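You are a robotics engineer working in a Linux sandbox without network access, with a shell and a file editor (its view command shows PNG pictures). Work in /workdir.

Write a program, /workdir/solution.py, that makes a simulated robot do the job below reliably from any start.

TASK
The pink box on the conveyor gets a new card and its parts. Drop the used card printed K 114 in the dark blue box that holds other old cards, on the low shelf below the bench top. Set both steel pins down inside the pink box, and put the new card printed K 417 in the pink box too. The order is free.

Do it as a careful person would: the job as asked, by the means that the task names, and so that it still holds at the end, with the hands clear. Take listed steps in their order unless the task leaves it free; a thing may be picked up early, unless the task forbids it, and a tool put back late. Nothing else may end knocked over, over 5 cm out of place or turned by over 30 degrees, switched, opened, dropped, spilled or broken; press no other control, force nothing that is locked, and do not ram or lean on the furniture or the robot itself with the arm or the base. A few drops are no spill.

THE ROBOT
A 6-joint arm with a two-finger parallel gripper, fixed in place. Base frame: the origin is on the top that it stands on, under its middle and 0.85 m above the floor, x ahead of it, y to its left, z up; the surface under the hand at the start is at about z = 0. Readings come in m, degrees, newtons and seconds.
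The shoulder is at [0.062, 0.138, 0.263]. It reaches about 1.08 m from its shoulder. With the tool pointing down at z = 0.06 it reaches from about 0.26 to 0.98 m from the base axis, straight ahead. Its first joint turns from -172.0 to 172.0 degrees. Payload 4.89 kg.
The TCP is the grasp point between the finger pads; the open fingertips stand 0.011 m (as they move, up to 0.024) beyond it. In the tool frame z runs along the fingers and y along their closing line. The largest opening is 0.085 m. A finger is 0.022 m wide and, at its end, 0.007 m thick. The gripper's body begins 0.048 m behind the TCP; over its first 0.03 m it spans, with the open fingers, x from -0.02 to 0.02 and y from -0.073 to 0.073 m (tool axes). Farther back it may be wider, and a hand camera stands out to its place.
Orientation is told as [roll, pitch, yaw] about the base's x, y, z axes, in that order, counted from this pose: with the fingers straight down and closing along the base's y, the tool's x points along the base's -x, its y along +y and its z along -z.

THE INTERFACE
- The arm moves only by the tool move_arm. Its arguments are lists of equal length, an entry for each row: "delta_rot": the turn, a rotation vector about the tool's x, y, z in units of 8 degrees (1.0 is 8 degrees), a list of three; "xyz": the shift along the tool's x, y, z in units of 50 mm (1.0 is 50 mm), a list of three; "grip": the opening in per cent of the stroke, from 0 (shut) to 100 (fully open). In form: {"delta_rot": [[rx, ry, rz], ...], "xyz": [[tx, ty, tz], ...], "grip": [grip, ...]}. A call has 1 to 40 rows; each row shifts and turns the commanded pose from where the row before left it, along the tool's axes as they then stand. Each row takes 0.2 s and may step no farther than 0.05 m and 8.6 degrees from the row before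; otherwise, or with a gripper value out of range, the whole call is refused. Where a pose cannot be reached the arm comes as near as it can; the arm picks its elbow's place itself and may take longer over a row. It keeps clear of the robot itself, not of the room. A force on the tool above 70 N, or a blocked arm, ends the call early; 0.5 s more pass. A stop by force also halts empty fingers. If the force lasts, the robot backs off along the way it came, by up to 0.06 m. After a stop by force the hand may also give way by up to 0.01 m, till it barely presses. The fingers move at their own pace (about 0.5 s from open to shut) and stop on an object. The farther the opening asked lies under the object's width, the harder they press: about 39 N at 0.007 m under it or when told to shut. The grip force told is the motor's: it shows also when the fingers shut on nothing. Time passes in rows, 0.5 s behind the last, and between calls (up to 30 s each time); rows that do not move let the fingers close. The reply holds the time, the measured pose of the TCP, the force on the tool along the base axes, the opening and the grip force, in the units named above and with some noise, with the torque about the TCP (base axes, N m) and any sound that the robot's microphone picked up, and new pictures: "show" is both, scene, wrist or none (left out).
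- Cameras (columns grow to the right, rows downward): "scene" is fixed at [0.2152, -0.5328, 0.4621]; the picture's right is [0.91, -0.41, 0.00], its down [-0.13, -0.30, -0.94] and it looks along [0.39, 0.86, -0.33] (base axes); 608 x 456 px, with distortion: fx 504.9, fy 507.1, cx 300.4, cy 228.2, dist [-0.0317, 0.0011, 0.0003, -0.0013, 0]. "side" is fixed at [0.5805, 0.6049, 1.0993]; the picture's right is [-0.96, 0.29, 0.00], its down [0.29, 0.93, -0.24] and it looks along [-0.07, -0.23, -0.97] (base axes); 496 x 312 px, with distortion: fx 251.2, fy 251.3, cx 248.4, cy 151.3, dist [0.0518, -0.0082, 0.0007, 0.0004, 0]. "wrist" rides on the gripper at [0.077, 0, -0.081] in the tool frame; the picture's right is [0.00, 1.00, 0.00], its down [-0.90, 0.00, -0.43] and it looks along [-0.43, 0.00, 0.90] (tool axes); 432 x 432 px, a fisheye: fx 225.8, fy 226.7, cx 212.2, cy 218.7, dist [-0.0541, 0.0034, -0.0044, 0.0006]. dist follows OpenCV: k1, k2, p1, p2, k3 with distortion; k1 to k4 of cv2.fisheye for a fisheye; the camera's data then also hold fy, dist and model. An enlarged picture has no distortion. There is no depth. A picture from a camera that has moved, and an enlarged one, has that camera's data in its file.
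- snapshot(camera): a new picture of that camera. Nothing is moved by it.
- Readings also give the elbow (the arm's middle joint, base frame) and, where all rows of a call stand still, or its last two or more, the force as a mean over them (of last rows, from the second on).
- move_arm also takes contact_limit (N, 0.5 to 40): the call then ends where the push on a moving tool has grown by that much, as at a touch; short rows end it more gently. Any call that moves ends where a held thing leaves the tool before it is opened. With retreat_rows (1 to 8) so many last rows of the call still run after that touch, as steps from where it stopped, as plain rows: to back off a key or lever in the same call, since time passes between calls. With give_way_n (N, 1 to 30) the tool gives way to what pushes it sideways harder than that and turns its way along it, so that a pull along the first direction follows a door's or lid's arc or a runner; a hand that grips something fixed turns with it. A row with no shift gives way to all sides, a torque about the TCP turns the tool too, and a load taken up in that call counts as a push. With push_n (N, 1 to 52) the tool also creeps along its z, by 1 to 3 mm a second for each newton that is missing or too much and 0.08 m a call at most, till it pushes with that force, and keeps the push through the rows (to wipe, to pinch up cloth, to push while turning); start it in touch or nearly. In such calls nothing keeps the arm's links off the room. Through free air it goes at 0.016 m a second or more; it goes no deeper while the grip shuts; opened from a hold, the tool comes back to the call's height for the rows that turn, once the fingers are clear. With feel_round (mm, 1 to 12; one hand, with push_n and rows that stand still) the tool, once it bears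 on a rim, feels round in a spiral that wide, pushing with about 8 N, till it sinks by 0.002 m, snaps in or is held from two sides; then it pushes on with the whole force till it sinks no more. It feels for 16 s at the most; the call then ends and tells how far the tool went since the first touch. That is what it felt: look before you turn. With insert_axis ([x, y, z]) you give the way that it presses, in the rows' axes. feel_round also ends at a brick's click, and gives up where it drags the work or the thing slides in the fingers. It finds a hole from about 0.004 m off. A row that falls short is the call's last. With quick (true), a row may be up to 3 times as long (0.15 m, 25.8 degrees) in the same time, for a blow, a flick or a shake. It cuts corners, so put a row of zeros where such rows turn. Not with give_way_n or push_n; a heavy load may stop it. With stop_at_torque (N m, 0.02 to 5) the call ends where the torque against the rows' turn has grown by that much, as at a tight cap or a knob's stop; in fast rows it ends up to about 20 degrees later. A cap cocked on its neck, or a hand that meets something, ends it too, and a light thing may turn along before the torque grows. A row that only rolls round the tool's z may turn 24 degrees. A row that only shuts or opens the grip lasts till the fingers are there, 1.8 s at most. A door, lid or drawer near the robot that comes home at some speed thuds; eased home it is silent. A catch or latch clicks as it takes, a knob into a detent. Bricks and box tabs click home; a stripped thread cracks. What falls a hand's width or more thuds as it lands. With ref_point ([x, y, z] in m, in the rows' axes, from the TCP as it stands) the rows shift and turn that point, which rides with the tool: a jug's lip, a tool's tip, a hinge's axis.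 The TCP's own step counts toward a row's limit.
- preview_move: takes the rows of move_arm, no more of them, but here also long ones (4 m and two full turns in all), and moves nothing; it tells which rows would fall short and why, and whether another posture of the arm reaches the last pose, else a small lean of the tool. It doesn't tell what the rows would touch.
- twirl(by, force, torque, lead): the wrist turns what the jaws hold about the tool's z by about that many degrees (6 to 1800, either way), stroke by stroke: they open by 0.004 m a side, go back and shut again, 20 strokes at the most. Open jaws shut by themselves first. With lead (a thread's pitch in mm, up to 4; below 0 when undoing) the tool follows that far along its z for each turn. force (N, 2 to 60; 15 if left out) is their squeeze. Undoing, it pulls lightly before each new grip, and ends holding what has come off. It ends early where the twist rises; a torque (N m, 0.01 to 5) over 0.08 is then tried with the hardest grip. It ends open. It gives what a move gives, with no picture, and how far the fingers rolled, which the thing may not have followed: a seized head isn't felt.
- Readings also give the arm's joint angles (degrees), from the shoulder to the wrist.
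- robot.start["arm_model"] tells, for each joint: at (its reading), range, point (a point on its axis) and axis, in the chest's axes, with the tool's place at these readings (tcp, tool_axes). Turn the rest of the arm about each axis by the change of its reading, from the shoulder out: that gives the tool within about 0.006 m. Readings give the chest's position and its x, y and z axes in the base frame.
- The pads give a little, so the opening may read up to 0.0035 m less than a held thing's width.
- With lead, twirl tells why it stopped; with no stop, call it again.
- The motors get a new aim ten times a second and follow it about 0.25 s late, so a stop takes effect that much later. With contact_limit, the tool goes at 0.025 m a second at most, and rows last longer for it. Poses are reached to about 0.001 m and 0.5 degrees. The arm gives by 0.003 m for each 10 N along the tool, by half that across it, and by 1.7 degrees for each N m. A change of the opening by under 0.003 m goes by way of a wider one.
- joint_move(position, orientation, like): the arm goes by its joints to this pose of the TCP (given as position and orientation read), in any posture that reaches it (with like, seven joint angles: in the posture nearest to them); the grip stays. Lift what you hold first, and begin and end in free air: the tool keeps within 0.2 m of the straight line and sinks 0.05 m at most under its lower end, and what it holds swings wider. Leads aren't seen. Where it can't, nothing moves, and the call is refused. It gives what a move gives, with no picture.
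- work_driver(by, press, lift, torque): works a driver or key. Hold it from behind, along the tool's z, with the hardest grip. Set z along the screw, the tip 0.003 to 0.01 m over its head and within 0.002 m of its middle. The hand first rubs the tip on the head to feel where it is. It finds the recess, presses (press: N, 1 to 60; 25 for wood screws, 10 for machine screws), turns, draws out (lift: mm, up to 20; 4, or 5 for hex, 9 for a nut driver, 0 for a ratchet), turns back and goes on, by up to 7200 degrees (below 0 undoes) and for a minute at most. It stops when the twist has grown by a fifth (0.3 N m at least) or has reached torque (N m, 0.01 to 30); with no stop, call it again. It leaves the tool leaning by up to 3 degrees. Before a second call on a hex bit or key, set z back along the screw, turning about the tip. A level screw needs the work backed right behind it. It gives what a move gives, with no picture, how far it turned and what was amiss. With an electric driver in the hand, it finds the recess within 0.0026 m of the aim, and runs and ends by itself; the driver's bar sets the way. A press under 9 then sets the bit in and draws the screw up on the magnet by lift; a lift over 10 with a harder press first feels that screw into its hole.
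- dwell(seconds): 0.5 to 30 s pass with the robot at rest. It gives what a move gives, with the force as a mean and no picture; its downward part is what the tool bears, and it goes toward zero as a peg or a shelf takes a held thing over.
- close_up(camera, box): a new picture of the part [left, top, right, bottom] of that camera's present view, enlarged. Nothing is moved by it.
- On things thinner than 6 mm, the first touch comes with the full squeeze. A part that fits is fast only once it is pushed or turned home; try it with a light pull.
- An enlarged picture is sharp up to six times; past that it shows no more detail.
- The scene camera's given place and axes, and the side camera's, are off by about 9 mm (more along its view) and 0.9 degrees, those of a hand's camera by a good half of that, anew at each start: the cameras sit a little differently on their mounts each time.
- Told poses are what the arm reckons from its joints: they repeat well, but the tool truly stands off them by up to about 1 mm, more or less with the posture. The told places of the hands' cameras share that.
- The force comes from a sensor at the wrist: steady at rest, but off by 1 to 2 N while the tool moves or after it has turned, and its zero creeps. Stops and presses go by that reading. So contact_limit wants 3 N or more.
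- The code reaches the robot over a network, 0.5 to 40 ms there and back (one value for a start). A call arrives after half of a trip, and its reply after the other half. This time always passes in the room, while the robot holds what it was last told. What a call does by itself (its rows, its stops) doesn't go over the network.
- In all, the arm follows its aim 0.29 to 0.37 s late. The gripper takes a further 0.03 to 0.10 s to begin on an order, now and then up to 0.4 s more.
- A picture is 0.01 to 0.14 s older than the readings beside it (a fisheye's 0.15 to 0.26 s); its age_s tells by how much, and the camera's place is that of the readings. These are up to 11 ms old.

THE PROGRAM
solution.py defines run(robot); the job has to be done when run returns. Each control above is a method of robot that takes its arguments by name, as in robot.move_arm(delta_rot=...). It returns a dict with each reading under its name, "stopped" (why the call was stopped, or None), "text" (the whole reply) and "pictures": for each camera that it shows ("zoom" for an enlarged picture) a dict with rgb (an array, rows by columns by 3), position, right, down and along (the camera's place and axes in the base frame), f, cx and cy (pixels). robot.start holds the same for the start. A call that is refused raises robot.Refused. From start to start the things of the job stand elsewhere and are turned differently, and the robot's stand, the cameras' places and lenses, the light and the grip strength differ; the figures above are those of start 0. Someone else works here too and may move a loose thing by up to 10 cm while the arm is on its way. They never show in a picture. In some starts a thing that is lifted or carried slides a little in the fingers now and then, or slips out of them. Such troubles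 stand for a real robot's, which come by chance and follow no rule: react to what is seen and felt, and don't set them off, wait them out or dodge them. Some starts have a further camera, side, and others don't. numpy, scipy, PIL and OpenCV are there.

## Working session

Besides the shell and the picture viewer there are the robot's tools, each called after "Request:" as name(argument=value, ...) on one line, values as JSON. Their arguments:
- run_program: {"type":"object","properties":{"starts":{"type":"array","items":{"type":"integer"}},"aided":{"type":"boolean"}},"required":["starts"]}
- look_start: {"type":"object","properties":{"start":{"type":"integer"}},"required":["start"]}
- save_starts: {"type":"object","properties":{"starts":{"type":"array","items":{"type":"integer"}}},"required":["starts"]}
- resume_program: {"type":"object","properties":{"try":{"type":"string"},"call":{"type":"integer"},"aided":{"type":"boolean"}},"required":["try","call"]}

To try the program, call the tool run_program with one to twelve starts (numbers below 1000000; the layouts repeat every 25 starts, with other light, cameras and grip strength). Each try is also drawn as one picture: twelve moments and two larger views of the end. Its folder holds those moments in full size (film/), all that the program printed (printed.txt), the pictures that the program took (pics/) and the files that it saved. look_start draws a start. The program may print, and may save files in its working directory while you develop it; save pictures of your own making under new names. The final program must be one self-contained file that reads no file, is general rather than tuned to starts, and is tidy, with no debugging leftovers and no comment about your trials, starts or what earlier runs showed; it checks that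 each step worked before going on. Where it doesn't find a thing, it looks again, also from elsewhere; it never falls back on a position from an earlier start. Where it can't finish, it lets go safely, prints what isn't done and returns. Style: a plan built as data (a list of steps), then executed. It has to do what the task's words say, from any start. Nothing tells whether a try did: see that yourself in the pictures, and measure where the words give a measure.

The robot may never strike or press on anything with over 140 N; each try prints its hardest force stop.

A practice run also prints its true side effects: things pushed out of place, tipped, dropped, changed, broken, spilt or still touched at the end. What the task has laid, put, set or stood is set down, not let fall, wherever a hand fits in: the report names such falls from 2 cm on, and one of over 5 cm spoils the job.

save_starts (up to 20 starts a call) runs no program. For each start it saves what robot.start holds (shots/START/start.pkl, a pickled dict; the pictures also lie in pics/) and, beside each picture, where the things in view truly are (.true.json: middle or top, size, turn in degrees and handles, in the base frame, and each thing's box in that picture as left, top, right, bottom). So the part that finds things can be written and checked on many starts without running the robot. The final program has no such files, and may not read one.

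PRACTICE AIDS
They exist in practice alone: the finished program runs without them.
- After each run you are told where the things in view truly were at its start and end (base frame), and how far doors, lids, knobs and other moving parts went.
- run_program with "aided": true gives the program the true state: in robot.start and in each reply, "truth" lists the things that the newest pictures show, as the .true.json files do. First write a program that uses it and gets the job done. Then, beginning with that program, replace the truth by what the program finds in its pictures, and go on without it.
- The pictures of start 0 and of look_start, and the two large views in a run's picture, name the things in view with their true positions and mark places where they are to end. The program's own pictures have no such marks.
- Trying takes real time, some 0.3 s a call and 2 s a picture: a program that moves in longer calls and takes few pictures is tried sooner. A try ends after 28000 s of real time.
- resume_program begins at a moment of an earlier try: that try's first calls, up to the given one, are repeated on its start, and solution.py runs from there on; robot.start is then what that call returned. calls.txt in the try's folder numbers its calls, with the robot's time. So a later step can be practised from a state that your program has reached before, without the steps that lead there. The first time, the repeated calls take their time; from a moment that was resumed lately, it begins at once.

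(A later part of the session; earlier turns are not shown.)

```bash
cd /workdir; cat > dev/aided.py <<'E'
import pickle, numpy as np, cv2, itertools
from scipy.spatial.transform import Rotation as Rot
DOWN=np.diag([-1.,1.,-1.])
def axes(pose): return Rot.from_euler('xyz',pose[3:],degrees=True).as_matrix()@DOWN
def wrap(a,p=360): return (a+p/2)%p-p/2
def rz(a): return Rot.from_euler('z',a,degrees=True).as_matrix()
class Arm:
    def __init__(s,robot):
        s.r=robot; s.last=robot.start; s.grip=100; s.log=[]; s.pivot=np.array([0.06,0.]); s.T={}; s.note(robot.start)
    def note(s,r):
        new={}
        for t in r.get('truth',[]):
            if 'size' in t: new.setdefault(t['name'],[]).append(t)
        for k,v in new.items():
            if k in s.T and k not in('steel pin','used card','box card') and np.linalg.norm(np.array(s.T[k][0]['centre'])-v[0]['centre'])>0.004: print('MOVED',k,s.T[k][0]['centre'],v[0]['centre'],v[0]['yaw'],s.last['t'],s.last['position'])
            s.T[k]=v
    def pose(s):
        p=np.r_[s.last['position'],s.last['orientation']]; q=s.last['joint angles']
        y=q[0]-q[6]; p[5]=y+wrap(p[5]-y); return p
    def q1(s,p):
        w=p[:3]-0.242*axes(p)[:,2]; d=w[:2]-s.pivot
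        return np.degrees(np.arctan2(d[1],d[0])-np.arcsin(0.133/np.linalg.norm(d)))
    def rows(s,way,step,turn):
        P=[s.pose()]
        for w in way:
            w=np.array(w,float); q=s.q1(w); w[5]=q+wrap(w[5]-q); P.append(w)
        P=np.array(P); d=np.diff(P,axis=0)
        c=np.r_[0,np.cumsum(np.maximum(np.linalg.norm(d[:,:3],axis=1)/step,np.abs(d[:,3:]).sum(1)/turn)+1e-6)]
        n=int(np.ceil(c[-1])); v=np.convolve(np.ones(n),np.ones(3 if n>2 else 1)); u=np.r_[0,np.cumsum(v)/v.sum()]*c[-1]
        Q=np.column_stack([np.interp(u,c,P[:,i]) for i in range(6)]); xyz=[];dr=[]
        for a,b in zip(Q,Q[1:]):
            A=axes(a); xyz.append((A.T@(b-a)[:3]/0.05).tolist()); dr.append((Rot.from_matrix(A.T@axes(b)).as_rotvec(degrees=True)/8).tolist())
        return xyz,dr,P[-1]
    def go(s,*way,grip=None,step=0.045,turn=8,**kw):
        if grip is not None: s.grip=grip
        xyz,dr,end=s.rows(way,step,turn)
        for i in range(0,len(xyz),40):
            s.last=s.r.move_arm(delta_rot=dr[i:i+40],xyz=xyz[i:i+40],grip=[s.grip]*len(xyz[i:i+40]),**kw); s.note(s.last)
            if s.last['stopped']: break
        e=s.pose()-end
        if s.last['stopped'] or np.abs(e[:3]).max()>0.005 or 'sound' in s.last['text']: print('go',s.last['t'],end.round(3),'err',e.round(3),s.last['stopped'],s.last['force'],s.last['grip_width'],s.last['grip_force'],[l for l in s.last['text'].split('\n') if 'sound' in l])
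    def can(s,*way):
        xyz,dr,_=s.rows(way,0.05,15)
        return s.r.preview_move(delta_rot=dr,xyz=xyz,grip=[s.grip]*len(xyz))['text']
    def setgrip(s,g,n=2):
        s.grip=g; s.last=s.r.move_arm(delta_rot=[[0,0,0]]*n,xyz=[[0,0,0]]*n,grip=[g]*n); s.note(s.last)
    def snap(s,tag,cam='wrist',box=None):
        r=s.r.close_up(camera=cam,box=box) if box else s.r.snapshot(camera=cam)
        s.note(r); s.log.append((tag,s.pose(),s.last['grip_width'],r))
def hand_points():
    P=[(x,y,z) for x in(-.011,.011) for y in(-.053,.053) for z in(.012,-.01)]+[(x,y,.017) for x in(-.011,.011) for y in(-.046,.046)]
    P+=[(x,y,-h) for x in(-.015,.015) for y in(-.07,.07) for h in np.linspace(.027,.09,8)]
    P+=[(x,y,-h) for x in(-.055,.097) for y in(-.02,.02) for h in(.08,.1,.12)]
    P+=[(.04*np.cos(a),.04*np.sin(a),-h) for a in np.arange(0,6.28,.5) for h in(.09,.14,.2,.28)]
    return np.array(P)
def drop_poses(bx,by,byaw,off):
    out=[];H=hand_points();C=np.array([(x-off,y,z) for x in np.linspace(-.105,.105,9) for y,z in((-.037,.009),(0,-.009),(.037,.009))])
    B=rz(byaw)[:2,:2]
    for flip,dy,lean,z in itertools.product((0,180),range(-30,31,5),(0,5,10,15,20),(-.123,-.113,-.10,-.08,-.05)):
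        yaw=wrap(byaw+flip+dy-90)+90
        if not -20<yaw<200: continue
        R=Rot.from_euler('x',lean,degrees=True).as_matrix()@rz(yaw)@DOWN
        h=H@R.T+[0,0,z]; c=C@R.T+[0,0,z]; al=np.r_[h,c]
        if al[:,2].min()<-.149+.006: continue
        ymax=np.where(al[:,2]>-.078,.43-al[:,1],np.where(al[:,2]>-.106,.447-al[:,1],9)).min()
        X,Y=np.meshgrid(bx+np.arange(-.08,.081,.004),np.minimum(ymax,by+np.arange(-.04,.041,.004)))
        q=np.abs((np.stack([X,Y],-1).reshape(-1,1,2)+c[:,:2]-[bx,by])@B)
        ex=np.maximum(q-[.125-.02,.0825-.025],0); cost=np.sqrt((ex**2).sum(2).mean(1))+.03*np.linalg.norm(q[:,13],axis=1); i=cost.argmin()
        out.append((cost[i]+lean*1e-4+(z+.123)*.03,[X.flat[i],Y.flat[i],z],R,yaw,lean,(q[i]-[.125,.0825]).max(),.295-(al[:,1].max()+al[:,1].min())/2))
    return sorted(out,key=lambda o:o[0])
def run(robot):
    a=Arm(robot)
    try: job(a)
    finally: pickle.dump(a.log,open('log.pkl','wb'))
def job(a):
    pk=a.T['plastic box'][0]; psi=pk['yaw']; Rc=rz(psi); O=np.r_[pk['centre'][:2],0]-Rc@[.2,.7,0]
    W=lambda x,y,z,yaw=0,pitch=0:np.r_[O+Rc@[x,y,z],0,pitch,yaw+psi]
    cell=lambda n,i=0:Rc.T@(np.array(a.T[n][i]['centre'])-O)
    def tell(n,tag): print(tag,a.last['t'],n,[(cell(n,i).round(3).tolist(),t['yaw']-psi,t['tilt']) for i,t in enumerate(a.T[n])],'tcp',(Rc.T@(a.pose()[:3]-O)).round(3),a.last['grip_width'],a.last['grip_force'])
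    def cam(x,y,z,yaw): return W(x+.077*np.cos(np.radians(yaw)),y+.077*np.sin(np.radians(yaw)),z,yaw)
    p=a.pose();p[2]=.44
    a.go(p,cam(.2,.7,.42,0)); a.snap('pink')
    a.go(cam(.27,.32,.25,90)); a.snap('gap')
    b=cell('small plastic box')
    a.go(cam(b[0],.25,.03,90)); a.snap('dark'); a.snap('dark',box=[92,50,332,290])
    a.go(cam(.4,.3,.28,90),cam(.67,.29,.28,90)); a.snap('cards')
    a.go(cam(.67,.29,.30,-60)); a.snap('cards')
    a.go(cam(.66,.29,.24,0)); a.snap('cards'); a.snap('cards',box=[100,20,324,244])
    def pick(n,off,dy):
        for k in range(3):
            c=cell(n); yaw=wrap(a.T[n][0]['yaw']-psi,180); g=c+rz(yaw)@[-off,dy,0]
            a.go(W(g[0],g[1],.17,yaw),grip=95); a.snap('hover')
            if np.linalg.norm(cell(n)-c)<.002: break
            tell(n,'MOVED')
        a.go(W(g[0],g[1],.129,yaw),contact_limit=4); a.setgrip(79); tell(n,'grip')
        a.go(W(g[0],g[1],.22,yaw),step=.025); a.snap('held'); tell(n,'lift')
    pick('used card',.025,-.001)
    a.go(W(.42,.3,.22,90),W(.42,.28,.05,90),step=.03,turn=6); a.snap('darkheld'); tell('used card','gap')
    b=cell('small plastic box'); 
    for cost,p,R,yaw,lean,ex,y0 in drop_poses(b[0],b[1],a.T['small plastic box'][0]['yaw']-psi+90,.025)[:40]:
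        e=Rot.from_matrix(Rc@R@DOWN).as_euler('xyz',degrees=True); y0=min(y0,p[1]) if abs(np.sin(np.radians(yaw)))>.4 else min(p[1],.33)
        way=[np.r_[O+Rc@q,e] for q in([p[0],y0,.06],[p[0],y0,p[2]],p)]
        t=a.can(*way); print(round(cost,4),np.round(p,3),yaw,lean,round(ex,3),round(y0,3),t[:150])
        if 'every' in t: break
    a.go(way[0],step=.03,turn=6); a.go(way[1],step=.02); a.go(way[2],contact_limit=5); tell('used card','pre'); a.setgrip(91,4); a.snap('dropped'); tell('used card','post')
    a.go(way[1],step=.02);a.go(way[0],grip=100)
    a.go(cam(b[0],.25,.03,90)); a.snap('dark2'); a.snap('dark2',box=[92,50,332,290])
    a.go(W(.4,.3,.22,45),W(.66,.33,.22,0))
    pick('box card',0,0)
    a.go(W(.5,.5,.24,45),W(.16,.7,.24,90),step=.03,turn=6); a.snap('pinkheld'); k=cell('plastic box'); tell('box card','over')
    a.go(W(k[0]-.04,k[1],.24,90),W(k[0]-.04,k[1],.04,90),step=.025); a.go(W(k[0]-.04,k[1],.015,90),contact_limit=3.5); a.setgrip(93)
    a.go(W(k[0]-.04,k[1],.24,90)); a.snap('laid'); tell('box card','laid')
    for j in range(2):
        a.go(W(.55,.4,.27,30),W(.76,.13,.27,0),grip=100); a.snap('tray')
        def left(): return sorted([cell('steel pin',i) for i in range(len(a.T['steel pin'])) if cell('steel pin',i)[1]<.45],key=lambda c:-c[0])[0]
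        for k in range(3):
            c=left(); far=np.linalg.norm(W(*c)[:2]-a.pivot)>.87; pitch=-15 if far else 0
            a.go(W(c[0],c[1],.12,0,pitch)); a.snap('pins'); 
            if j==0: a.snap('pins',box=[122,110,302,290])
            if np.linalg.norm(left()-c)<.002: break
            tell('steel pin','MOVED')
        a.go(W(c[0],c[1]+.001,.085,0,pitch),grip=35); a.snap('pinhover')
        a.go(W(c[0],c[1]+.001,.045,0,pitch),contact_limit=4); a.setgrip(0); tell('steel pin','grip')
        a.go(W(c[0],c[1],.12,0,pitch),step=.025); a.snap('pinheld'); tell('steel pin','lift')
        a.go(W(.76,.13,.22,0,pitch),W(.55,.4,.24,0,pitch),W(.255,.7,.24,0,pitch),step=.035); a.snap('pinkpin'); tell('steel pin','over'); k=cell('plastic box')
        x,y=k[0]+.055,k[1]+(.05 if j==0 else -.05)
        a.go(W(x,y,.22,0,pitch),W(x,y,.07,0,pitch),step=.03); a.go(W(x,y,.035,0,pitch),contact_limit=4); a.setgrip(45); tell('steel pin','set')
        a.go(W(x,y,.25,0,pitch))
    a.go(cam(.2,.7,.25,0),grip=100); a.snap('end'); a.snap('end',box=[100,20,324,244])
E
cp dev/aided.py solution.py
```

```text
(no output)
```

Request:
run_program(starts=[8,6], aided=true)

```text
start 8: the program ran to its end; ended at 139 s after 88 calls; force stops 0; side effects: none; picture: runs/008_start8/film.png
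truly, at the start (base frame, m): used card middle [0.647, -0.3, 0.125], turned -45.0 degrees; small plastic box middle [0.498, 0.106, -0.223], turned 47.0 degrees; steel pin middle [0.78, -0.49, 0.027], turned 2.0 degrees; plastic box middle [0.636, 0.354, 0.074], turned -45.0 degrees; steel pin middle [0.813, -0.528, 0.027], turned 7.0 degrees; box card middle [0.707, -0.24, 0.125], turned -45.0 degrees
truly, at the end (base frame, m): used card middle [0.48, 0.091, -0.292], turned 136.0 degrees; small plastic box middle [0.498, 0.106, -0.223], turned 47.0 degrees; steel pin middle [0.64, 0.281, 0.027], turned 1.0 degrees; plastic box middle [0.636, 0.354, 0.074], turned -45.0 degrees; steel pin middle [0.711, 0.35, 0.027], turned 7.0 degrees; box card middle [0.608, 0.383, 0.004], turned 45.0 degrees; right card clip middle [0.677, 0.189, 0.06], turned to -0.0 degrees (shut 0.0, open 12.0); conveyor roller middle [0.738, 0.259, -0.025], turned to 0.0 degrees (shut 0.0, open 360.0); conveyor roller middle [0.778, 0.22, -0.025], turned to 0.0 degrees (shut 0.0, open 360.0); conveyor roller middle [0.817, 0.18, -0.025], turned to 0.0 degrees (shut 0.0, open 360.0); conveyor roller middle [0.856, 0.142, -0.025], turned to 0.0 degrees (shut 0.0, open 360.0); clamp jaw middle [0.811, 0.613, 0.068], slid to 0.0 (shut 0.0, open 0.04); conveyor roller middle [0.898, 0.099, -0.025], turned to 0.0 degrees (shut 0.0, open 360.0); conveyor roller middle [0.461, 0.536, -0.025], turned to 0.0 degrees (shut 0.0, open 360.0); conveyor roller middle [0.94, 0.057, -0.025], turned to 0.0 degrees (shut 0.0, open 360.0)
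truly, parts that move: right card clip turns from 0 (shut) to 12 (open) degrees: -0 at the start, -0 to -0 on the way, -0 at the end; conveyor roller turns from 0 (shut) to 360 (open) degrees: 0 at the start, 0 to 0 on the way, 0 at the end; conveyor roller turns from 0 (shut) to 360 (open) degrees: 0 at the start, 0 to 0 on the way, 0 at the end; conveyor roller turns from 0 (shut) to 360 (open) degrees: 0 at the start, 0 to 0 on the way, 0 at the end; conveyor roller turns from 0 (shut) to 360 (open) degrees: 0 at the start, 0 to 0 on the way, 0 at the end; conveyor roller turns from 0 (shut) to 360 (open) degrees: 0 at the start, 0 to 0 on the way, 0 at the end; conveyor roller turns from 0 (shut) to 360 (open) degrees: 0 at the start, 0 to 0 on the way, 0 at the end; conveyor roller turns from 0 (shut) to 360 (open) degrees: 0 at the start, 0 to 0 on the way, 0 at the end
0, 0), ([0.275, 0.451, -0.293], -5.0, 0)] tcp [ 0.302  0.373 -0.1  ] 0.0679 3.5
post 47.4 used card [([0.276, 0.404, -0.292], 181.0, 0), ([0.276, 0.387, -0.293], 2.0, 0), ([0.28, 0.405, -0.292], 6.0, 0), ([0.275, 0.451, -0.293], -5.0, 0)] tcp [ 0.302  0.373 -0.1  ] 0.078 0.1
grip 63.5 box card [([0.67, 0.33, 0.131], 0.0, 0)] tcp [0.67  0.33  0.128] 0.0679 3.1
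lift 65.4 box card [([0.671, 0.331, 0.221], 0.0, 0)] tcp [0.67 0.33 0.22] 0.0679 3.4
over 71.0 box card [([0.161, 0.702, 0.238], 90.0, 1)] tcp [0.161 0.701 0.237] 0.0679 3.5
go 75.8 [6.08e-01 3.82e-01 1.50e-02 0.00e+00 0.00e+00 4.50e+01] err [-0.    -0.     0.005  0.     0.1   -0.2  ] stopped in row 1: the force on the tool changed by as much as was asked; the commanded pose now lies on the row's line, as far along as the tool got [0.2, -0.6, 1.1] 0.0679 3.9 []
laid 79.2 box card [([0.16, 0.701, 0.004], 90.0, 0)] tcp [0.161 0.7   0.24 ] 0.0788 0.1
grip 91.9 steel pin [([0.899, 0.205, 0.027], 47.0, 0), ([0.949, 0.203, 0.027], 52.0, 0)] tcp [0.949 0.202 0.045] 0.0196 38.6
lift 93.6 steel pin [([0.899, 0.205, 0.027], 47.0, 0), ([0.95, 0.202, 0.102], 52.0, 0)] tcp [0.95  0.202 0.12 ] 0.0196 39.0
over 100.6 steel pin [([0.899, 0.205, 0.027], 47.0, 0), ([0.254, 0.699, 0.225], 52.0, 1)] tcp [0.254 0.697 0.243] 0.0196 38.2
go 105.2 [ 7.1e-01  3.5e-01  3.5e-02  0.0e+00 -1.5e+01 -4.5e+01] err [ 0.    -0.001  0.01   0.    -0.3   -0.2  ] stopped in row 1: the force on the tool changed by as much as was asked; the commanded pose now lies on the row's line, as far along as the tool got [-0.3, 0.1, 0.6] 0.0196 38.6 []
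set 106.5 steel pin [([0.899, 0.205, 0.027], 47.0, 0), ([0.256, 0.75, 0.027], 52.0, 0)] tcp [0.256 0.75  0.045] 0.0388 0.1
grip 121.0 steel pin [([0.899, 0.206, 0.027], 47.0, 1), ([0.256, 0.75, 0.027], 52.0, 0)] tcp [0.899 0.206 0.046] 0.0192 38.8
lift 122.7 steel pin [([0.898, 0.206, 0.101], 46.0, 1), ([0.256, 0.75, 0.027], 52.0, 0)] tcp [0.898 0.206 0.119] 0.0192 38.7
over 129.5 steel pin [([0.253, 0.698, 0.223], 46.0, 1), ([0.256, 0.75, 0.027], 52.0, 0)] tcp [0.254 0.697 0.241] 0.0192 39.4
go 134.0 [ 6.4e-01  2.8e-01  3.5e-02  0.0e+00 -1.5e+01 -4.5e+01] err [ 0.     0.001  0.01  -0.1    0.     0.2  ] stopped in row 1: the force on the tool changed by as much as was asked; the commanded pose now lies on the row's line, as far along as the tool got [-0.2, 1.0, 1.0] 0.0192 39.1 []
set 135.3 steel pin [([0.254, 0.651, 0.027], 46.0, 0), ([0.256, 0.75, 0.027], 52.0, 0)] tcp [0.255 0.65  0.046] 0.0385 0.2

start 6: the program ran to its end; ended at 121 s after 122 calls; force stops 0; side effects: none; picture: runs/008_start6/film.png
truly, at the start (base frame, m): used card middle [0.195, -0.52, 0.125], turned -90.0 degrees; small plastic box middle [0.387, -0.079, -0.223], turned -141.0 degrees; steel pin middle [0.122, -0.718, 0.027], turned -43.0 degrees; plastic box middle [0.65, -0.05, 0.074], turned -90.0 degrees; steel pin middle [0.119, -0.768, 0.027], turned -38.0 degrees; box card middle [0.28, -0.52, 0.125], turned -90.0 degrees; right card clip middle [0.562, -0.195, 0.06], turned to -0.0 degrees (shut 0.0, open 12.0); parts bin middle [0.225, -0.511, 0.063], turned -90.0 degrees
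truly, at the end (base frame, m): used card middle [0.238, -0.237, -0.297], turned -18.0 degrees; small plastic box middle [0.387, -0.079, -0.223], turned -141.0 degrees; steel pin middle [0.6, -0.104, 0.027], turned -44.0 degrees; plastic box middle [0.65, -0.05, 0.074], turned -90.0 degrees; steel pin middle [0.7, -0.105, 0.027], turned -41.0 degrees; box card middle [0.649, -0.013, 0.004], turned 0.0 degrees; right card clip middle [0.562, -0.195, 0.06], turned to -0.0 degrees (shut 0.0, open 12.0); conveyor roller middle [0.655, -0.189, -0.025], turned to 0.0 degrees (shut 0.0, open 360.0); conveyor roller middle [0.655, -0.021, -0.025], turned to 0.0 degrees (shut 0.0, open 360.0); conveyor roller middle [0.655, -0.245, -0.025], turned to 0.0 degrees (shut 0.0, open 360.0); conveyor roller middle [0.655, -0.301, -0.025], turned to 0.0 degrees (shut 0.0, open 360.0); conveyor roller middle [0.655, -0.355, -0.025], turned to 0.0 degrees (shut 0.0, open 360.0); clamp jaw middle [0.957, 0.01, 0.068], slid to 0.0 (shut 0.0, open 0.04); conveyor roller middle [0.655, 0.147, -0.025], turned to 0.0 degrees (shut 0.0, open 360.0); conveyor roller middle [0.655, -0.415, -0.025], turned to 0.0 degrees (shut 0.0, open 360.0); conveyor roller middle [0.655, 0.203, -0.025], turned to 0.0 degrees (shut 0.0, open 360.0)
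truly, parts that move: right card clip turns from 0 (shut) to 12 (open) degrees: -0 at the start, -0 to -0 on the way, -0 at the end; conveyor roller turns from 0 (shut) to 360 (open) degrees: 0 at the start, 0 to 0 on the way, 0 at the end; conveyor roller turns from 0 (shut) to 360 (open) degrees: 0 at the start, 0 to 0 on the way, 0 at the end; conveyor roller turns from 0 (shut) to 360 (open) degrees: 0 at the start, 0 to 0 on the way, 0 at the end; conveyor roller turns from 0 (shut) to 360 (open) degrees: 0 at the start, 0 to 0 on the way, 0 at the end; conveyor roller turns from 0 (shut) to 360 (open) degrees: 0 at the start, 0 to 0 on the way, 0 at the end; conveyor roller turns from 0 (shut) to 360 (open) degrees: 0 at the start, 0 to 0 on the way, 0 at the end; conveyor roller turns from 0 (shut) to 360 (open) degrees: 0 at the start, 0 to 0 on the way, 0 at the end
44  0.022  0.    -0.1   -9.4  ] None [0.0, 0.4, -0.3] 0.0847 0.1 []
grip 48.9 box card [([0.67, 0.33, 0.131], 0.0, 0)] tcp [0.671 0.33  0.129] 0.068 3.9
lift 50.7 box card [([0.668, 0.33, 0.219], 0.0, 5)] tcp [0.669 0.33  0.221] 0.068 3.6
go 55.0 [ 0.65 -0.01  0.24  0.    0.    0.  ] err [ -0.085  -0.148  -0.      0.      0.3   -19.6  ] stopped in row 19: the held thing left the tool; the commanded pose is now the measured one [-2.4, 0.3, 1.5] 0.068 3.0 []
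over 55.0 box card [([0.308, 0.614, 0.239], 70.0, 7)] tcp [0.308 0.615 0.24 ] 0.068 3.0
go 60.8 [ 0.65  -0.01   0.015  0.     0.     0.   ] err [ 0.    -0.001  0.006  0.    -0.2   -0.1  ] stopped in row 1: the force on the tool changed by as much as was asked; the commanded pose now lies on the row's line, as far along as the tool got [-0.1, 0.3, 0.7] 0.068 3.2 []
laid 64.0 box card [([0.163, 0.699, 0.004], 90.0, 0)] tcp [0.159 0.7   0.24 ] 0.0794 0.0
grip 75.9 steel pin [([0.868, 0.172, 0.027], 47.0, 0), ([0.918, 0.17, 0.027], 52.0, 0)] tcp [0.918 0.17  0.045] 0.0198 43.7
lift 77.7 steel pin [([0.868, 0.172, 0.027], 47.0, 0), ([0.918, 0.169, 0.102], 53.0, 0)] tcp [0.918 0.169 0.12 ] 0.0198 43.5
over 84.4 steel pin [([0.868, 0.172, 0.027], 47.0, 0), ([0.254, 0.7, 0.218], 49.0, 0)] tcp [0.254 0.7   0.237] 0.0198 43.7
go 88.8 [ 7.00e-01 -1.05e-01  3.50e-02  0.00e+00  0.00e+00 -9.00e+01] err [-0.   -0.    0.01 -0.1  -0.1  -0.2 ] stopped in row 1: the force on the tool changed by as much as was asked; the commanded pose now lies on the row's line, as far along as the tool got [0.1, 0.0, 0.5] 0.0198 43.7 []
set 90.0 steel pin [([0.868, 0.172, 0.027], 47.0, 0), ([0.255, 0.75, 0.027], 49.0, 0)] tcp [0.255 0.75  0.045] 0.0384 0.0
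grip 103.7 steel pin [([0.868, 0.173, 0.027], 47.0, 0), ([0.255, 0.75, 0.027], 49.0, 0)] tcp [0.869 0.173 0.045] 0.0194 43.7
lift 105.3 steel pin [([0.867, 0.173, 0.101], 47.0, 0), ([0.255, 0.75, 0.027], 49.0, 0)] tcp [0.868 0.173 0.119] 0.0194 43.8
over 111.8 steel pin [([0.257, 0.703, 0.217], 45.0, 0), ([0.255, 0.75, 0.027], 49.0, 0)] tcp [0.258 0.703 0.237] 0.0194 43.8
go 116.2 [ 6.00e-01 -1.05e-01  3.50e-02  0.00e+00  0.00e+00 -9.00e+01] err [-0.     0.     0.012  0.    -0.1    0.1  ] stopped in row 1: the force on the tool changed by as much as was asked; the commanded pose now lies on the row's line, as far along as the tool got [0.0, -0.2, 0.4] 0.0194 44.0 []
set 117.8 steel pin [([0.254, 0.65, 0.027], 46.0, 0), ([0.255, 0.75, 0.027], 49.0, 0)] tcp [0.255 0.65  0.047] 0.0384 0.1
```

```bash
cd /workdir; for f in runs/00[89]*/printed.txt; do echo $f; head -22 $f | cut -c1-220; done
```

```text
runs/008_start6/printed.txt
go 8.8 [ 0.277 -0.079  0.03   0.     0.    -0.   ] err [ 0.026 -0.016  0.081 -0.1    0.    -0.2  ] None [0.1, -0.5, 0.0] 0.0851 0.0 []
grip 25.1 used card [([0.67, 0.244, 0.131], 0.0, 1)] tcp [0.644 0.244 0.129] 0.068 3.7
lift 26.9 used card [([0.671, 0.244, 0.22], 0.0, 1)] tcp [0.645 0.244 0.22 ] 0.068 3.5
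gap 32.2 used card [([0.42, 0.307, 0.051], 90.0, 6), ([0.245, 0.419, -0.293], 212.0, 0), ([0.214, 0.453, -0.292], 223.0, 0), ([0.207, 0.47, -0.293], 219.0, 0)] tcp [0.421 0.281 0.05 ] 0.068 3.6
0.0154 [ 0.209  0.373 -0.123] 49.0 0 0.016 0.277 would fall short: row 3, 4, 5, 6, 7, 8, 9, 10, 11, 12 (row 3: the arm would meet the robot's body; short by 0.049 m and 10.0 degrees; no clear posture
0.0156 [ 0.209  0.374 -0.123] 54.0 0 0.017 0.277 would fall short: row 3, 4, 5, 6, 7, 8, 9 (row 3: the arm would meet the robot's body; short by 0.049 m and 8.0 degrees; no clear posture reaches the 
0.0167 [ 0.209  0.373 -0.123] 59.0 0 0.019 0.276 would fall short: row 3, 4, 5, 6, 7, 8, 9 (row 3: the arm would meet the robot's body; short by 0.049 m and 7.0 degrees; no clear posture reaches the 
0.0169 [ 0.209  0.369 -0.123] 44.0 0 0.016 0.278 would fall short: row 3, 4, 5, 6, 7, 8, 9, 10, 11, 12 (row 3: the arm would meet the robot's body; short by 0.049 m and 10.0 degrees; no clear posture
0.0176 [ 0.205  0.372 -0.123] 64.0 0 0.023 0.276 would fall short: row 3, 4, 5, 6, 7, 8, 9 (row 3: the arm would meet the robot's body; short by 0.049 m and 6.0 degrees; no clear posture reaches the 
0.0184 [ 0.205  0.371 -0.123] 69.0 0 0.025 0.277 would fall short: row 3, 4, 5, 6, 7, 8, 9 (row 3: the arm would meet the robot's body; short by 0.049 m and 5.0 degrees; no clear posture reaches the 
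0.0191 [ 0.205  0.366 -0.123] 39.0 0 0.018 0.279 would fall short: row 3, 4, 5, 6, 7, 8, 9, 10, 11, 12 (row 3: the arm would meet the robot's body; short by 0.049 m and 12.0 degrees; no clear posture
0.0195 [ 0.205  0.366 -0.113] 39.0 5 0.019 0.283 would fall short: row 3, 4, 5, 6, 7, 8, 9, 10, 11, 12 (row 3: the arm would meet the robot's body; short by 0.044 m and 11.0 degrees; no clear posture
0.0199 [ 0.205  0.365 -0.113] 39.0 0 0.019 0.279 would fall short: row 3, 4, 5, 6, 7, 8, 9, 10, 11, 12 (row 3: the arm would meet the robot's body; short by 0.046 m and 11.0 degrees; no clear posture
0.0203 [ 0.205  0.367 -0.113] 34.0 5 0.02 0.284 would fall short: row 3, 4, 5, 6, 7, 8, 9, 10, 11, 12 (row 3: the arm would meet the robot's body; short by 0.044 m and 11.0 degrees; no clear posture
0.0203 [ 0.205  0.365 -0.1  ] 39.0 0 0.019 0.279 would fall short: row 3, 4, 5, 6, 7, 8, 9, 10, 11, 12 (row 3: the arm would meet the robot's body; short by 0.043 m and 10.0 degrees; no clear posture
0.0216 [ 0.205  0.364 -0.123] 34.0 0 0.023 0.281 would fall short: row 3, 4, 5, 6, 7, 8, 9, 10, 11, 12 (row 3: the arm would meet the robot's body; short by 0.047 m and 12.0 degrees; no clear posture
0.0219 [ 0.205  0.364 -0.113] 34.0 0 0.023 0.281 would fall short: row 3, 4, 5, 6, 7, 8, 9, 10, 11, 12 (row 3: the arm would meet the robot's body; short by 0.046 m and 12.0 degrees; no clear posture
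0.0222 [ 0.205  0.364 -0.1  ] 34.0 0 0.023 0.281 would fall short: row 3, 4, 5, 6, 7, 8, 9, 10, 11, 12 (row 3: the arm would meet the robot's body; short by 0.043 m and 11.0 degrees; no clear posture
0.0229 [ 0.201  0.365 -0.113] 29.0 5 0.027 0.285 would fall short: row 3, 4, 5, 6, 7, 8, 9, 10, 11, 12 (row 3: the arm would meet the robot's body; short by 0.042 m and 11.0 degrees; no clear posture
0.0233 [ 0.205  0.358 -0.113] 44.0 5 0.026 0.282 would fall short: row 3, 4, 5, 6, 7, 8, 9, 10, 11, 12 (row 3: the arm would meet the robot's body; short by 0.044 m and 9.0 degrees; no clear posture 
0.0237 [ 0.205  0.357 -0.113] 44.0 0 0.027 0.278 would fall short: row 3, 4, 5, 6, 7, 8, 9, 10, 11, 12 (row 3: the arm would meet the robot's body; short by 0.045 m and 10.0 degrees; no clear posture
0.024 [ 0.201  0.362 -0.123] 29.0 0 0.029 0.283 would fall short: row 3, 4, 5, 6, 7, 8, 9, 10, 11, 12 (row 3: the arm would meet the robot's body; short by 0.047 m and 13.0 degrees; no clear posture
runs/008_start8/printed.txt
grip 27.6 used card [([0.67, 0.245, 0.131], 0.0, 1)] tcp [0.645 0.245 0.129] 0.0679 3.9
lift 29.5 used card [([0.671, 0.245, 0.221], 0.0, 0)] tcp [0.646 0.244 0.219] 0.0679 3.6
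gap 34.9 used card [([0.421, 0.305, 0.05], 90.0, 1), ([0.276, 0.387, -0.293], 2.0, 0), ([0.28, 0.405, -0.292], 6.0, 0), ([0.275, 0.451, -0.293], -5.0, 0)] tcp [0.42 0.28 0.05] 0.0679 3.5
0.0198 [ 0.25   0.372 -0.1  ] 7.0 20 0.009 0.33 would fall short: row 11, 12 (row 11: the arm would meet the robot's body; short by 0.007 m and 0.0 degrees; another posture of the arm reaches the la
0.0198 [ 0.254  0.372 -0.1  ] 12.0 20 0.016 0.33 would fall short: row 11 (row 11: the arm would meet the robot's body; short by 0.04 m and 0.0 degrees; another posture of the arm reaches the last po
0.0202 [ 0.254  0.373 -0.1  ] 2.0 20 0.003 0.33 would fall short: row 12 (row 12: the arm would meet the robot's body; short by 0.043 m and 0.0 degrees; another posture of the arm reaches the last p
0.0203 [ 0.254  0.372 -0.1  ] 17.0 20 0.021 0.33 would fall short: row 11 (row 11: the arm would meet the robot's body; short by 0.041 m and 0.0 degrees; another posture of the arm reaches the last p
0.0204 [ 0.25   0.372 -0.08 ] 7.0 20 0.009 0.33 would fall short: row 11 (row 11: the arm would meet the robot's body; short by 0.032 m and 0.0 degrees; another posture of the arm reaches the last p
0.0205 [ 0.302  0.373 -0.1  ] 177.0 20 0.011 0.33 every row is in reach
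pre 45.6 used card [([0.278, 0.375, -0.103], 178.0, 20), ([0.276, 0.387, -0.293], 2.0, 0), ([0.28, 0.405, -0.292], 6.0, 0), ([0.275, 0.451, -0.293], -5.0, 0)] tcp [ 0.302  0.373 -0.1  ] 0.0679 3.5
post 47.4 used card [([0.276, 0.404, -0.292], 181.0, 0), ([0.276, 0.387, -0.293], 2.0, 0), ([0.28, 0.405, -0.292], 6.0, 0), ([0.275, 0.451, -0.293], -5.0, 0)] tcp [ 0.302  0.373 -0.1  ] 0.078 0.1
grip 63.5 box card [([0.67, 0.33, 0.131], 0.0, 0)] tcp [0.67  0.33  0.128] 0.0679 3.1
lift 65.4 box card [([0.671, 0.331, 0.221], 0.0, 0)] tcp [0.67 0.33 0.22] 0.0679 3.4
over 71.0 box card [([0.161, 0.702, 0.238], 90.0, 1)] tcp [0.161 0.701 0.237] 0.0679 3.5
go 75.8 [6.08e-01 3.82e-01 1.50e-02 0.00e+00 0.00e+00 4.50e+01] err [-0.    -0.     0.005  0.     0.1   -0.2  ] stopped in row 1: the force on the tool changed by as much as was asked; the commanded pose now lies on the 
laid 79.2 box card [([0.16, 0.701, 0.004], 90.0, 0)] tcp [0.161 0.7   0.24 ] 0.0788 0.1
grip 91.9 steel pin [([0.899, 0.205, 0.027], 47.0, 0), ([0.949, 0.203, 0.027], 52.0, 0)] tcp [0.949 0.202 0.045] 0.0196 38.6
lift 93.6 steel pin [([0.899, 0.205, 0.027], 47.0, 0), ([0.95, 0.202, 0.102], 52.0, 0)] tcp [0.95  0.202 0.12 ] 0.0196 39.0
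over 100.6 steel pin [([0.899, 0.205, 0.027], 47.0, 0), ([0.254, 0.699, 0.225], 52.0, 1)] tcp [0.254 0.697 0.243] 0.0196 38.2
go 105.2 [ 7.1e-01  3.5e-01  3.5e-02  0.0e+00 -1.5e+01 -4.5e+01] err [ 0.    -0.001  0.01   0.    -0.3   -0.2  ] stopped in row 1: the force on the tool changed by as much as was asked; the commanded pose now lies on the
set 106.5 steel pin [([0.899, 0.205, 0.027], 47.0, 0), ([0.256, 0.75, 0.027], 52.0, 0)] tcp [0.256 0.75  0.045] 0.0388 0.1
grip 121.0 steel pin [([0.899, 0.206, 0.027], 47.0, 1), ([0.256, 0.75, 0.027], 52.0, 0)] tcp [0.899 0.206 0.046] 0.0192 38.8
```

```bash
cd /workdir; python - <<'E'
s=open('dev/aided.py').read()
s=s[:s.index('def hand_points')]+'''
def run(robot):
    import re
    a=Arm(robot); rng=np.random.default_rng(0); out=[]
    a.go([0.5,0.13,0.4,0,0,0])
    for i in range(330):
        b=np.radians(rng.uniform(-50,110)); r=rng.uniform(0.2,0.42)
        e=np.r_[rng.uniform(-25,25,2)*(rng.random()<.7),wrap(np.degrees(b)+rng.uniform(-120,80))]
        top=np.r_[r*np.cos(b),r*np.sin(b),0.3,e]; far=np.r_[.55*np.cos(b),.55*np.sin(b),.3,e]; mid=np.r_[.55*np.cos(b/2),.55*np.sin(b/2),.3,e/2]
        if i%2: A=top; B=top-[0,0,.5,0,0,0]
        else:
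            z=rng.uniform(-.15,.45); A=far.copy(); A[2]=z; B=np.r_[.15*np.cos(b),.15*np.sin(b),z,e]
        Q=[a.pose(),mid,far]+list(np.linspace(A,B,38)); xyz=[];dr=[]
        for p,q in zip(Q,Q[1:]):
            M=axes(p); xyz.append((M.T@(q-p)[:3]/0.05).tolist()); dr.append((Rot.from_matrix(M.T@axes(q)).as_rotvec(degrees=True)/8).tolist())
        try: out.append((np.array(Q),robot.preview_move(delta_rot=dr,xyz=xyz,grip=[80]*len(xyz))['text']))
        except robot.Refused as x: print(x)
    pickle.dump(out,open('prev.pkl','wb'))
    for n,y,roll,pitch in (('used card',.244,0,20),('box card',.33,20,0)):
        a.go([.67,y,.3,0,0,0],[.67,y,.16,0,0,0],grip=95); a.go([.67,y,.129,0,0,0],contact_limit=4); a.setgrip(79)
        a.go([.67,y,.3,0,0,0],[.2,.7,.4,roll,pitch,90],step=.03,turn=6); a.snap('x'); print(a.T[n][0])
        a.setgrip(92,1); a.snap('x'); print(a.T[n][0]); a.setgrip(92,5); a.snap('x'); print(a.T[n][0])
'''
open('solution.py','w').write(s)
E
```

```text
(no output)
```

Request:
run_program(starts=[0], aided=true)

```text
start 0: the program ran to its end; ended at 42 s after 349 calls; force stops 0; side effects: none; picture: runs/009_start0/film.png
truly, at the start (base frame, m): used card middle [0.67, 0.245, 0.125], turned 0.0 degrees; small plastic box middle [0.315, 0.419, -0.223], turned -151.0 degrees; steel pin middle [0.868, 0.043, 0.027], turned 47.0 degrees; plastic box middle [0.2, 0.7, 0.074], turned 0.0 degrees; steel pin middle [0.918, 0.04, 0.027], turned 52.0 degrees; box card middle [0.67, 0.33, 0.125], turned 0.0 degrees; parts bin middle [0.661, 0.275, 0.063], turned 0.0 degrees
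truly, at the end (base frame, m): used card middle [0.199, 0.728, 0.004], turned 93.0 degrees; small plastic box middle [0.315, 0.419, -0.223], turned -151.0 degrees; steel pin middle [0.868, 0.043, 0.027], turned 47.0 degrees; plastic box middle [0.2, 0.7, 0.074], turned 0.0 degrees; steel pin middle [0.918, 0.04, 0.027], turned 52.0 degrees; box card middle [0.207, 0.7, 0.005], turned 91.0 degrees; conveyor roller middle [0.339, 0.705, -0.025], turned to 0.0 degrees (shut 0.0, open 360.0); drive roller middle [0.059, 0.705, -0.025], turned to 0.0 degrees (shut 0.0, open 360.0)
truly, parts that move: right card clip turns from 0 (shut) to 12 (open) degrees: -0 at the start, -0 to -0 on the way, -0 at the end; conveyor roller turns from 0 (shut) to 360 (open) degrees: 0 at the start, 0 to 0 on the way, 0 at the end; conveyor roller turns from 0 (shut) to 360 (open) degrees: 0 at the start, 0 to 0 on the way, 0 at the end; conveyor roller turns from 0 (shut) to 360 (open) degrees: 0 at the start, 0 to 0 on the way, 0 at the end; drive roller turns from 0 (shut) to 360 (open) degrees: 0 at the start, 0 to 0 on the way, 0 at the end; conveyor roller turns from 0 (shut) to 360 (open) degrees: 0 at the start, 0 to 0 on the way, 0 at the end; conveyor roller turns from 0 (shut) to 360 (open) degrees: 0 at the start, 0 to 0 on the way, 0 at the end; conveyor roller turns from 0 (shut) to 360 (open) degrees: 0 at the start, 0 to 0 on the way, 0 at the end
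{'name': 'used card', 'centre': [0.2, 0.702, 0.398], 'size': [0.21, 0.074, 0.0], 'yaw': 89.0, 'tilt': 20, 'foot_top_z': [0.357, 0.439]}
{'name': 'used card', 'centre': [0.199, 0.728, 0.004], 'size': [0.21, 0.074, 0.0], 'yaw': 93.0, 'tilt': 0, 'foot_top_z': [0.004, 0.004]}
{'name': 'used card', 'centre': [0.199, 0.728, 0.004], 'size': [0.21, 0.074, 0.0], 'yaw': 93.0, 'tilt': 0, 'foot_top_z': [0.004, 0.004]}
{'name': 'box card', 'centre': [0.2, 0.702, 0.397], 'size': [0.21, 0.074, 0.0], 'yaw': 89.0, 'tilt': 27, 'foot_top_z': [0.381, 0.414]}
{'name': 'box card', 'centre': [0.207, 0.7, 0.005], 'size': [0.21, 0.074, 0.0], 'yaw': 91.0, 'tilt': 0, 'foot_top_z': [0.004, 0.005]}
{'name': 'box card', 'centre': [0.207, 0.7, 0.005], 'size': [0.21, 0.074, 0.0], 'yaw': 91.0, 'tilt': 0, 'foot_top_z': [0.004, 0.005]}
```

```bash
cd /workdir; cat > dev/t3.py <<'E'
import pickle,re,numpy as np,collections
from scipy.spatial.transform import Rotation as Rot
DOWN=np.diag([-1.,1.,-1.])
def ik(P):
    R=Rot.from_euler('xyz',P[:,3:],degrees=True).as_matrix()@DOWN; z=R[:,:,2]; w=P[:,:3]-.242*z; S=np.array([.06,0,.263]); d=w-S
    q1=np.arctan2(d[:,1],d[:,0])-np.arcsin(np.minimum(1,.134/np.hypot(d[:,0],d[:,1])))
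    n=np.c_[-np.sin(q1),np.cos(q1),0*q1]; e=np.c_[np.cos(q1),np.sin(q1),0*q1]
    a=np.cross(n,z); a/=np.linalg.norm(a,axis=1)[:,None]; k2=w+.1*a; k1=k2-.127*n
    r=((k1-S)*e).sum(1); h=(k1-S)[:,2]; L=np.hypot(r,h)
    q3=np.degrees(np.arccos(np.clip((L*L-.425**2-.392**2)/(2*.425*.392),-1,1)))
    q2=np.degrees(np.arctan2(r,h)-np.arccos(np.clip((L*L+.425**2-.392**2)/(2*.425*L),-1,1)))
    return w,k2,k1,r,h,np.degrees(q1),q2,q3
D=pickle.load(open('runs/009_start0/prev.pkl','rb')); C=collections.Counter(); rows=[]
for Q,t in D:
    m=re.search(r'\(row (\d+): ([^;]*);',t)
    C[m.group(2) if m else t]+=1
    if m and int(m.group(1))>3:
        i=int(m.group(1)); P=(Q[i:i+1]+Q[i-1:i])/2; w,k2,k1,r,h,q1,q2,q3=ik(P)
        box=lambda p:np.linalg.norm(np.maximum(np.abs(p-[0,0,.085])-[.17,.15,.015],0))
        rows.append((m.group(2)[:22],round(k1[0,2],3),round(r[0],3),'k1',k1[0].round(3).tolist(),'k2',k2[0].round(3).tolist(),round(box(k1[0]),3),round(box(k2[0]),3),round(box(w[0]),3),round(box(P[0,:3]),3),int(q1[0]),int(q2[0]),int(q3[0])))
print(C)
for r in sorted(rows)[::4]: print(*r)
E
python dev/t3.py
```

```text
Counter({"the arm would meet the robot's body": 255, 'every row is in reach': 62, "the arm can't take that pose from this posture": 12, 'joint 6 at its end (1 is at the shoulder)': 1})
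the arm can't take tha 0.543 -0.092 k1 [0.026, 0.086, 0.543] k2 [0.143, 0.135, 0.543] 0.443 0.443 0.482 0.261 -67 -81 137
the arm can't take tha 0.648 -0.099 k1 [0.014, 0.087, 0.648] k2 [0.121, 0.155, 0.648] 0.548 0.548 0.548 0.306 -58 -71 122
the arm can't take tha 0.668 -0.078 k1 [0.01, 0.06, 0.668] k2 [0.099, 0.15, 0.668] 0.568 0.568 0.529 0.306 -44 -66 119
the arm would meet the 0.08 0.202 k1 [0.218, 0.126, 0.08] k2 [0.142, 0.228, 0.08] 0.048 0.078 0.143 0.264 36 68 141
the arm would meet the 0.107 0.206 k1 [0.207, -0.146, 0.107] k2 [0.299, -0.059, 0.107] 0.037 0.129 0.198 0.324 -46 62 143
the arm would meet the 0.115 0.195 k1 [0.068, 0.195, 0.115] k2 [-0.058, 0.205, 0.115] 0.047 0.057 0.156 0.241 85 61 145
the arm would meet the 0.13 0.196 k1 [0.211, -0.125, 0.13] k2 [0.295, -0.03, 0.13] 0.051 0.129 0.202 0.27 -41 58 146
the arm would meet the 0.137 0.167 k1 [0.225, 0.03, 0.137] k2 [0.207, 0.156, 0.137] 0.066 0.053 0.142 0.222 8 60 150
the arm would meet the 0.143 0.172 k1 [0.208, -0.089, 0.143] k2 [0.278, 0.017, 0.143] 0.057 0.116 0.196 0.283 -33 58 150
the arm would meet the 0.153 0.161 k1 [0.201, -0.077, 0.153] k2 [0.267, 0.032, 0.153] 0.061 0.11 0.191 0.24 -30 57 152
the arm would meet the 0.156 0.206 k1 [0.192, -0.159, 0.156] k2 [0.292, -0.081, 0.156] 0.061 0.135 0.2 0.23 -52 51 147
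the arm would meet the 0.163 0.181 k1 [0.152, -0.156, 0.163] k2 [0.264, -0.095, 0.163] 0.064 0.113 0.164 0.189 -61 52 151
the arm would meet the 0.167 0.149 k1 [0.201, 0.049, 0.167] k2 [0.165, 0.171, 0.167] 0.074 0.07 0.124 0.178 16 55 155
the arm would meet the 0.17 0.211 k1 [0.122, -0.201, 0.17] k2 [0.245, -0.168, 0.17] 0.087 0.104 0.168 0.208 -74 47 147
the arm would meet the 0.176 0.147 k1 [0.073, 0.147, 0.176] k2 [-0.053, 0.163, 0.176] 0.076 0.077 0.131 0.17 82 53 156
the arm would meet the 0.193 0.143 k1 [0.201, 0.025, 0.193] k2 [0.184, 0.151, 0.193] 0.098 0.094 0.127 0.144 7 48 158
the arm would meet the 0.208 0.141 k1 [0.179, -0.075, 0.208] k2 [0.252, 0.029, 0.208] 0.109 0.136 0.218 0.277 -35 44 159
the arm would meet the 0.219 0.148 k1 [0.091, 0.145, 0.219] k2 [-0.032, 0.178, 0.219] 0.119 0.122 0.172 0.155 75 39 158
the arm would meet the 0.232 0.149 k1 [0.205, 0.033, 0.232] k2 [0.183, 0.158, 0.232] 0.136 0.133 0.182 0.157 10 34 159
the arm would meet the 0.256 0.147 k1 [0.143, 0.122, 0.256] k2 [0.041, 0.198, 0.256] 0.156 0.163 0.202 0.14 53 25 159
the arm would meet the 0.273 0.146 k1 [0.177, -0.088, 0.273] k2 [0.258, 0.01, 0.273] 0.173 0.194 0.255 0.243 -39 19 159
the arm would meet the 0.287 0.138 k1 [0.099, 0.133, 0.287] k2 [-0.021, 0.175, 0.287] 0.187 0.189 0.221 0.147 70 13 160
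the arm would meet the 0.292 0.145 k1 [0.167, -0.098, 0.292] k2 [0.257, -0.009, 0.292] 0.192 0.211 0.248 0.159 -45 11 159
the arm would meet the 0.296 0.138 k1 [0.102, -0.131, 0.296] k2 [0.225, -0.099, 0.296] 0.196 0.203 0.217 0.094 -75 9 160
the arm would meet the 0.306 0.137 k1 [0.141, -0.112, 0.306] k2 [0.247, -0.043, 0.306] 0.206 0.22 0.244 0.132 -57 5 160
the arm would meet the 0.31 0.139 k1 [0.19, -0.048, 0.31] k2 [0.24, 0.069, 0.31] 0.211 0.221 0.269 0.158 -23 4 159
the arm would meet the 0.321 0.169 k1 [0.156, -0.139, 0.321] k2 [0.264, -0.071, 0.321] 0.221 0.24 0.245 0.032 -57 3 155
the arm would meet the 0.329 0.132 k1 [0.136, -0.109, 0.329] k2 [0.244, -0.042, 0.329] 0.229 0.241 0.252 0.174 -58 -3 159
the arm would meet the 0.345 0.119 k1 [0.111, -0.108, 0.345] k2 [0.229, -0.061, 0.345] 0.245 0.252 0.301 0.151 -68 -11 160
the arm would meet the 0.357 0.119 k1 [0.177, -0.026, 0.357] k2 [0.212, 0.096, 0.357] 0.257 0.261 0.296 0.131 -15 -15 159
the arm would meet the 0.363 0.113 k1 [0.088, -0.11, 0.363] k2 [0.213, -0.086, 0.363] 0.263 0.267 0.273 0.074 -79 -18 159
the arm would meet the 0.366 0.111 k1 [0.062, 0.111, 0.366] k2 [-0.064, 0.122, 0.366] 0.266 0.266 0.304 0.152 85 -19 159
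the arm would meet the 0.373 0.096 k1 [0.155, -0.012, 0.373] k2 [0.18, 0.113, 0.373] 0.273 0.273 0.294 0.112 -11 -26 159
the arm would meet the 0.373 0.108 k1 [0.091, -0.104, 0.373] k2 [0.215, -0.076, 0.373] 0.273 0.277 0.282 0.078 -77 -22 158
the arm would meet the 0.383 0.091 k1 [0.137, -0.049, 0.383] k2 [0.213, 0.052, 0.383] 0.283 0.287 0.348 0.262 -37 -30 159
the arm would meet the 0.391 0.085 k1 [0.109, -0.07, 0.391] k2 [0.219, -0.007, 0.391] 0.291 0.295 0.317 0.088 -60 -33 158
the arm would meet the 0.4 0.073 k1 [0.133, -0.011, 0.4] k2 [0.163, 0.113, 0.4] 0.3 0.3 0.313 0.107 -13 -39 158
the arm would meet the 0.406 0.065 k1 [0.106, -0.046, 0.406] k2 [0.205, 0.035, 0.406] 0.306 0.308 0.319 0.163 -50 -43 158
the arm would meet the 0.416 0.04 k1 [0.087, -0.03, 0.416] k2 [0.194, 0.039, 0.416] 0.316 0.317 0.334 0.187 -57 -52 158
the arm would meet the 0.426 0.18 k1 [0.178, 0.136, 0.426] k2 [0.085, 0.223, 0.426] 0.326 0.334 0.39 0.279 46 -17 145
the arm would meet the 0.43 0.056 k1 [0.115, 0.009, 0.43] k2 [0.111, 0.136, 0.43] 0.33 0.33 0.333 0.097 1 -48 155
the arm would meet the 0.445 0.12 k1 [0.078, -0.119, 0.445] k2 [0.204, -0.107, 0.445] 0.345 0.347 0.322 0.114 -84 -32 149
the arm would meet the 0.456 0.175 k1 [0.2, 0.106, 0.456] k2 [0.127, 0.21, 0.456] 0.357 0.361 0.377 0.168 34 -22 143
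the arm would meet the 0.471 0.013 k1 [0.055, 0.014, 0.471] k2 [-0.071, 0.033, 0.471] 0.371 0.371 0.386 0.159 81 -62 150
the arm would meet the 0.481 0.068 k1 [0.069, -0.068, 0.481] k2 [0.196, -0.063, 0.481] 0.381 0.382 0.362 0.14 -87 -48 147
the arm would meet the 0.492 0.229 k1 [0.143, 0.213, 0.492] k2 [0.026, 0.263, 0.492] 0.397 0.408 0.442 0.254 66 -16 133
the arm would meet the 0.503 0.137 k1 [0.085, 0.135, 0.503] k2 [-0.039, 0.164, 0.503] 0.403 0.403 0.378 0.142 76 -34 140
the arm would meet the 0.516 0.039 k1 [0.096, 0.016, 0.516] k2 [0.067, 0.139, 0.516] 0.416 0.416 0.417 0.175 13 -56 143
the arm would meet the 0.535 0.025 k1 [0.086, 0.001, 0.535] k2 [0.116, 0.124, 0.535] 0.435 0.435 0.437 0.198 -13 -58 141
the arm would meet the 0.541 0.245 k1 [0.129, 0.235, 0.541] k2 [0.008, 0.274, 0.541] 0.449 0.458 0.493 0.296 71 -17 126
the arm would meet the 0.579 0.235 k1 [0.103, 0.231, 0.579] k2 [-0.021, 0.258, 0.579] 0.486 0.491 0.492 0.256 77 -20 122
the arm would meet the 0.588 0.254 k1 [0.14, 0.241, 0.588] k2 [0.02, 0.284, 0.588] 0.496 0.506 0.538 0.335 70 -17 119
the arm would meet the 0.603 -0.05 k1 [0.015, 0.024, 0.603] k2 [0.06, 0.143, 0.603] 0.503 0.503 0.503 0.261 -20 -68 130
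the arm would meet the 0.663 0.269 k1 [0.225, 0.212, 0.663] k2 [0.127, 0.293, 0.663] 0.569 0.581 0.62 0.418 50 -16 107
```

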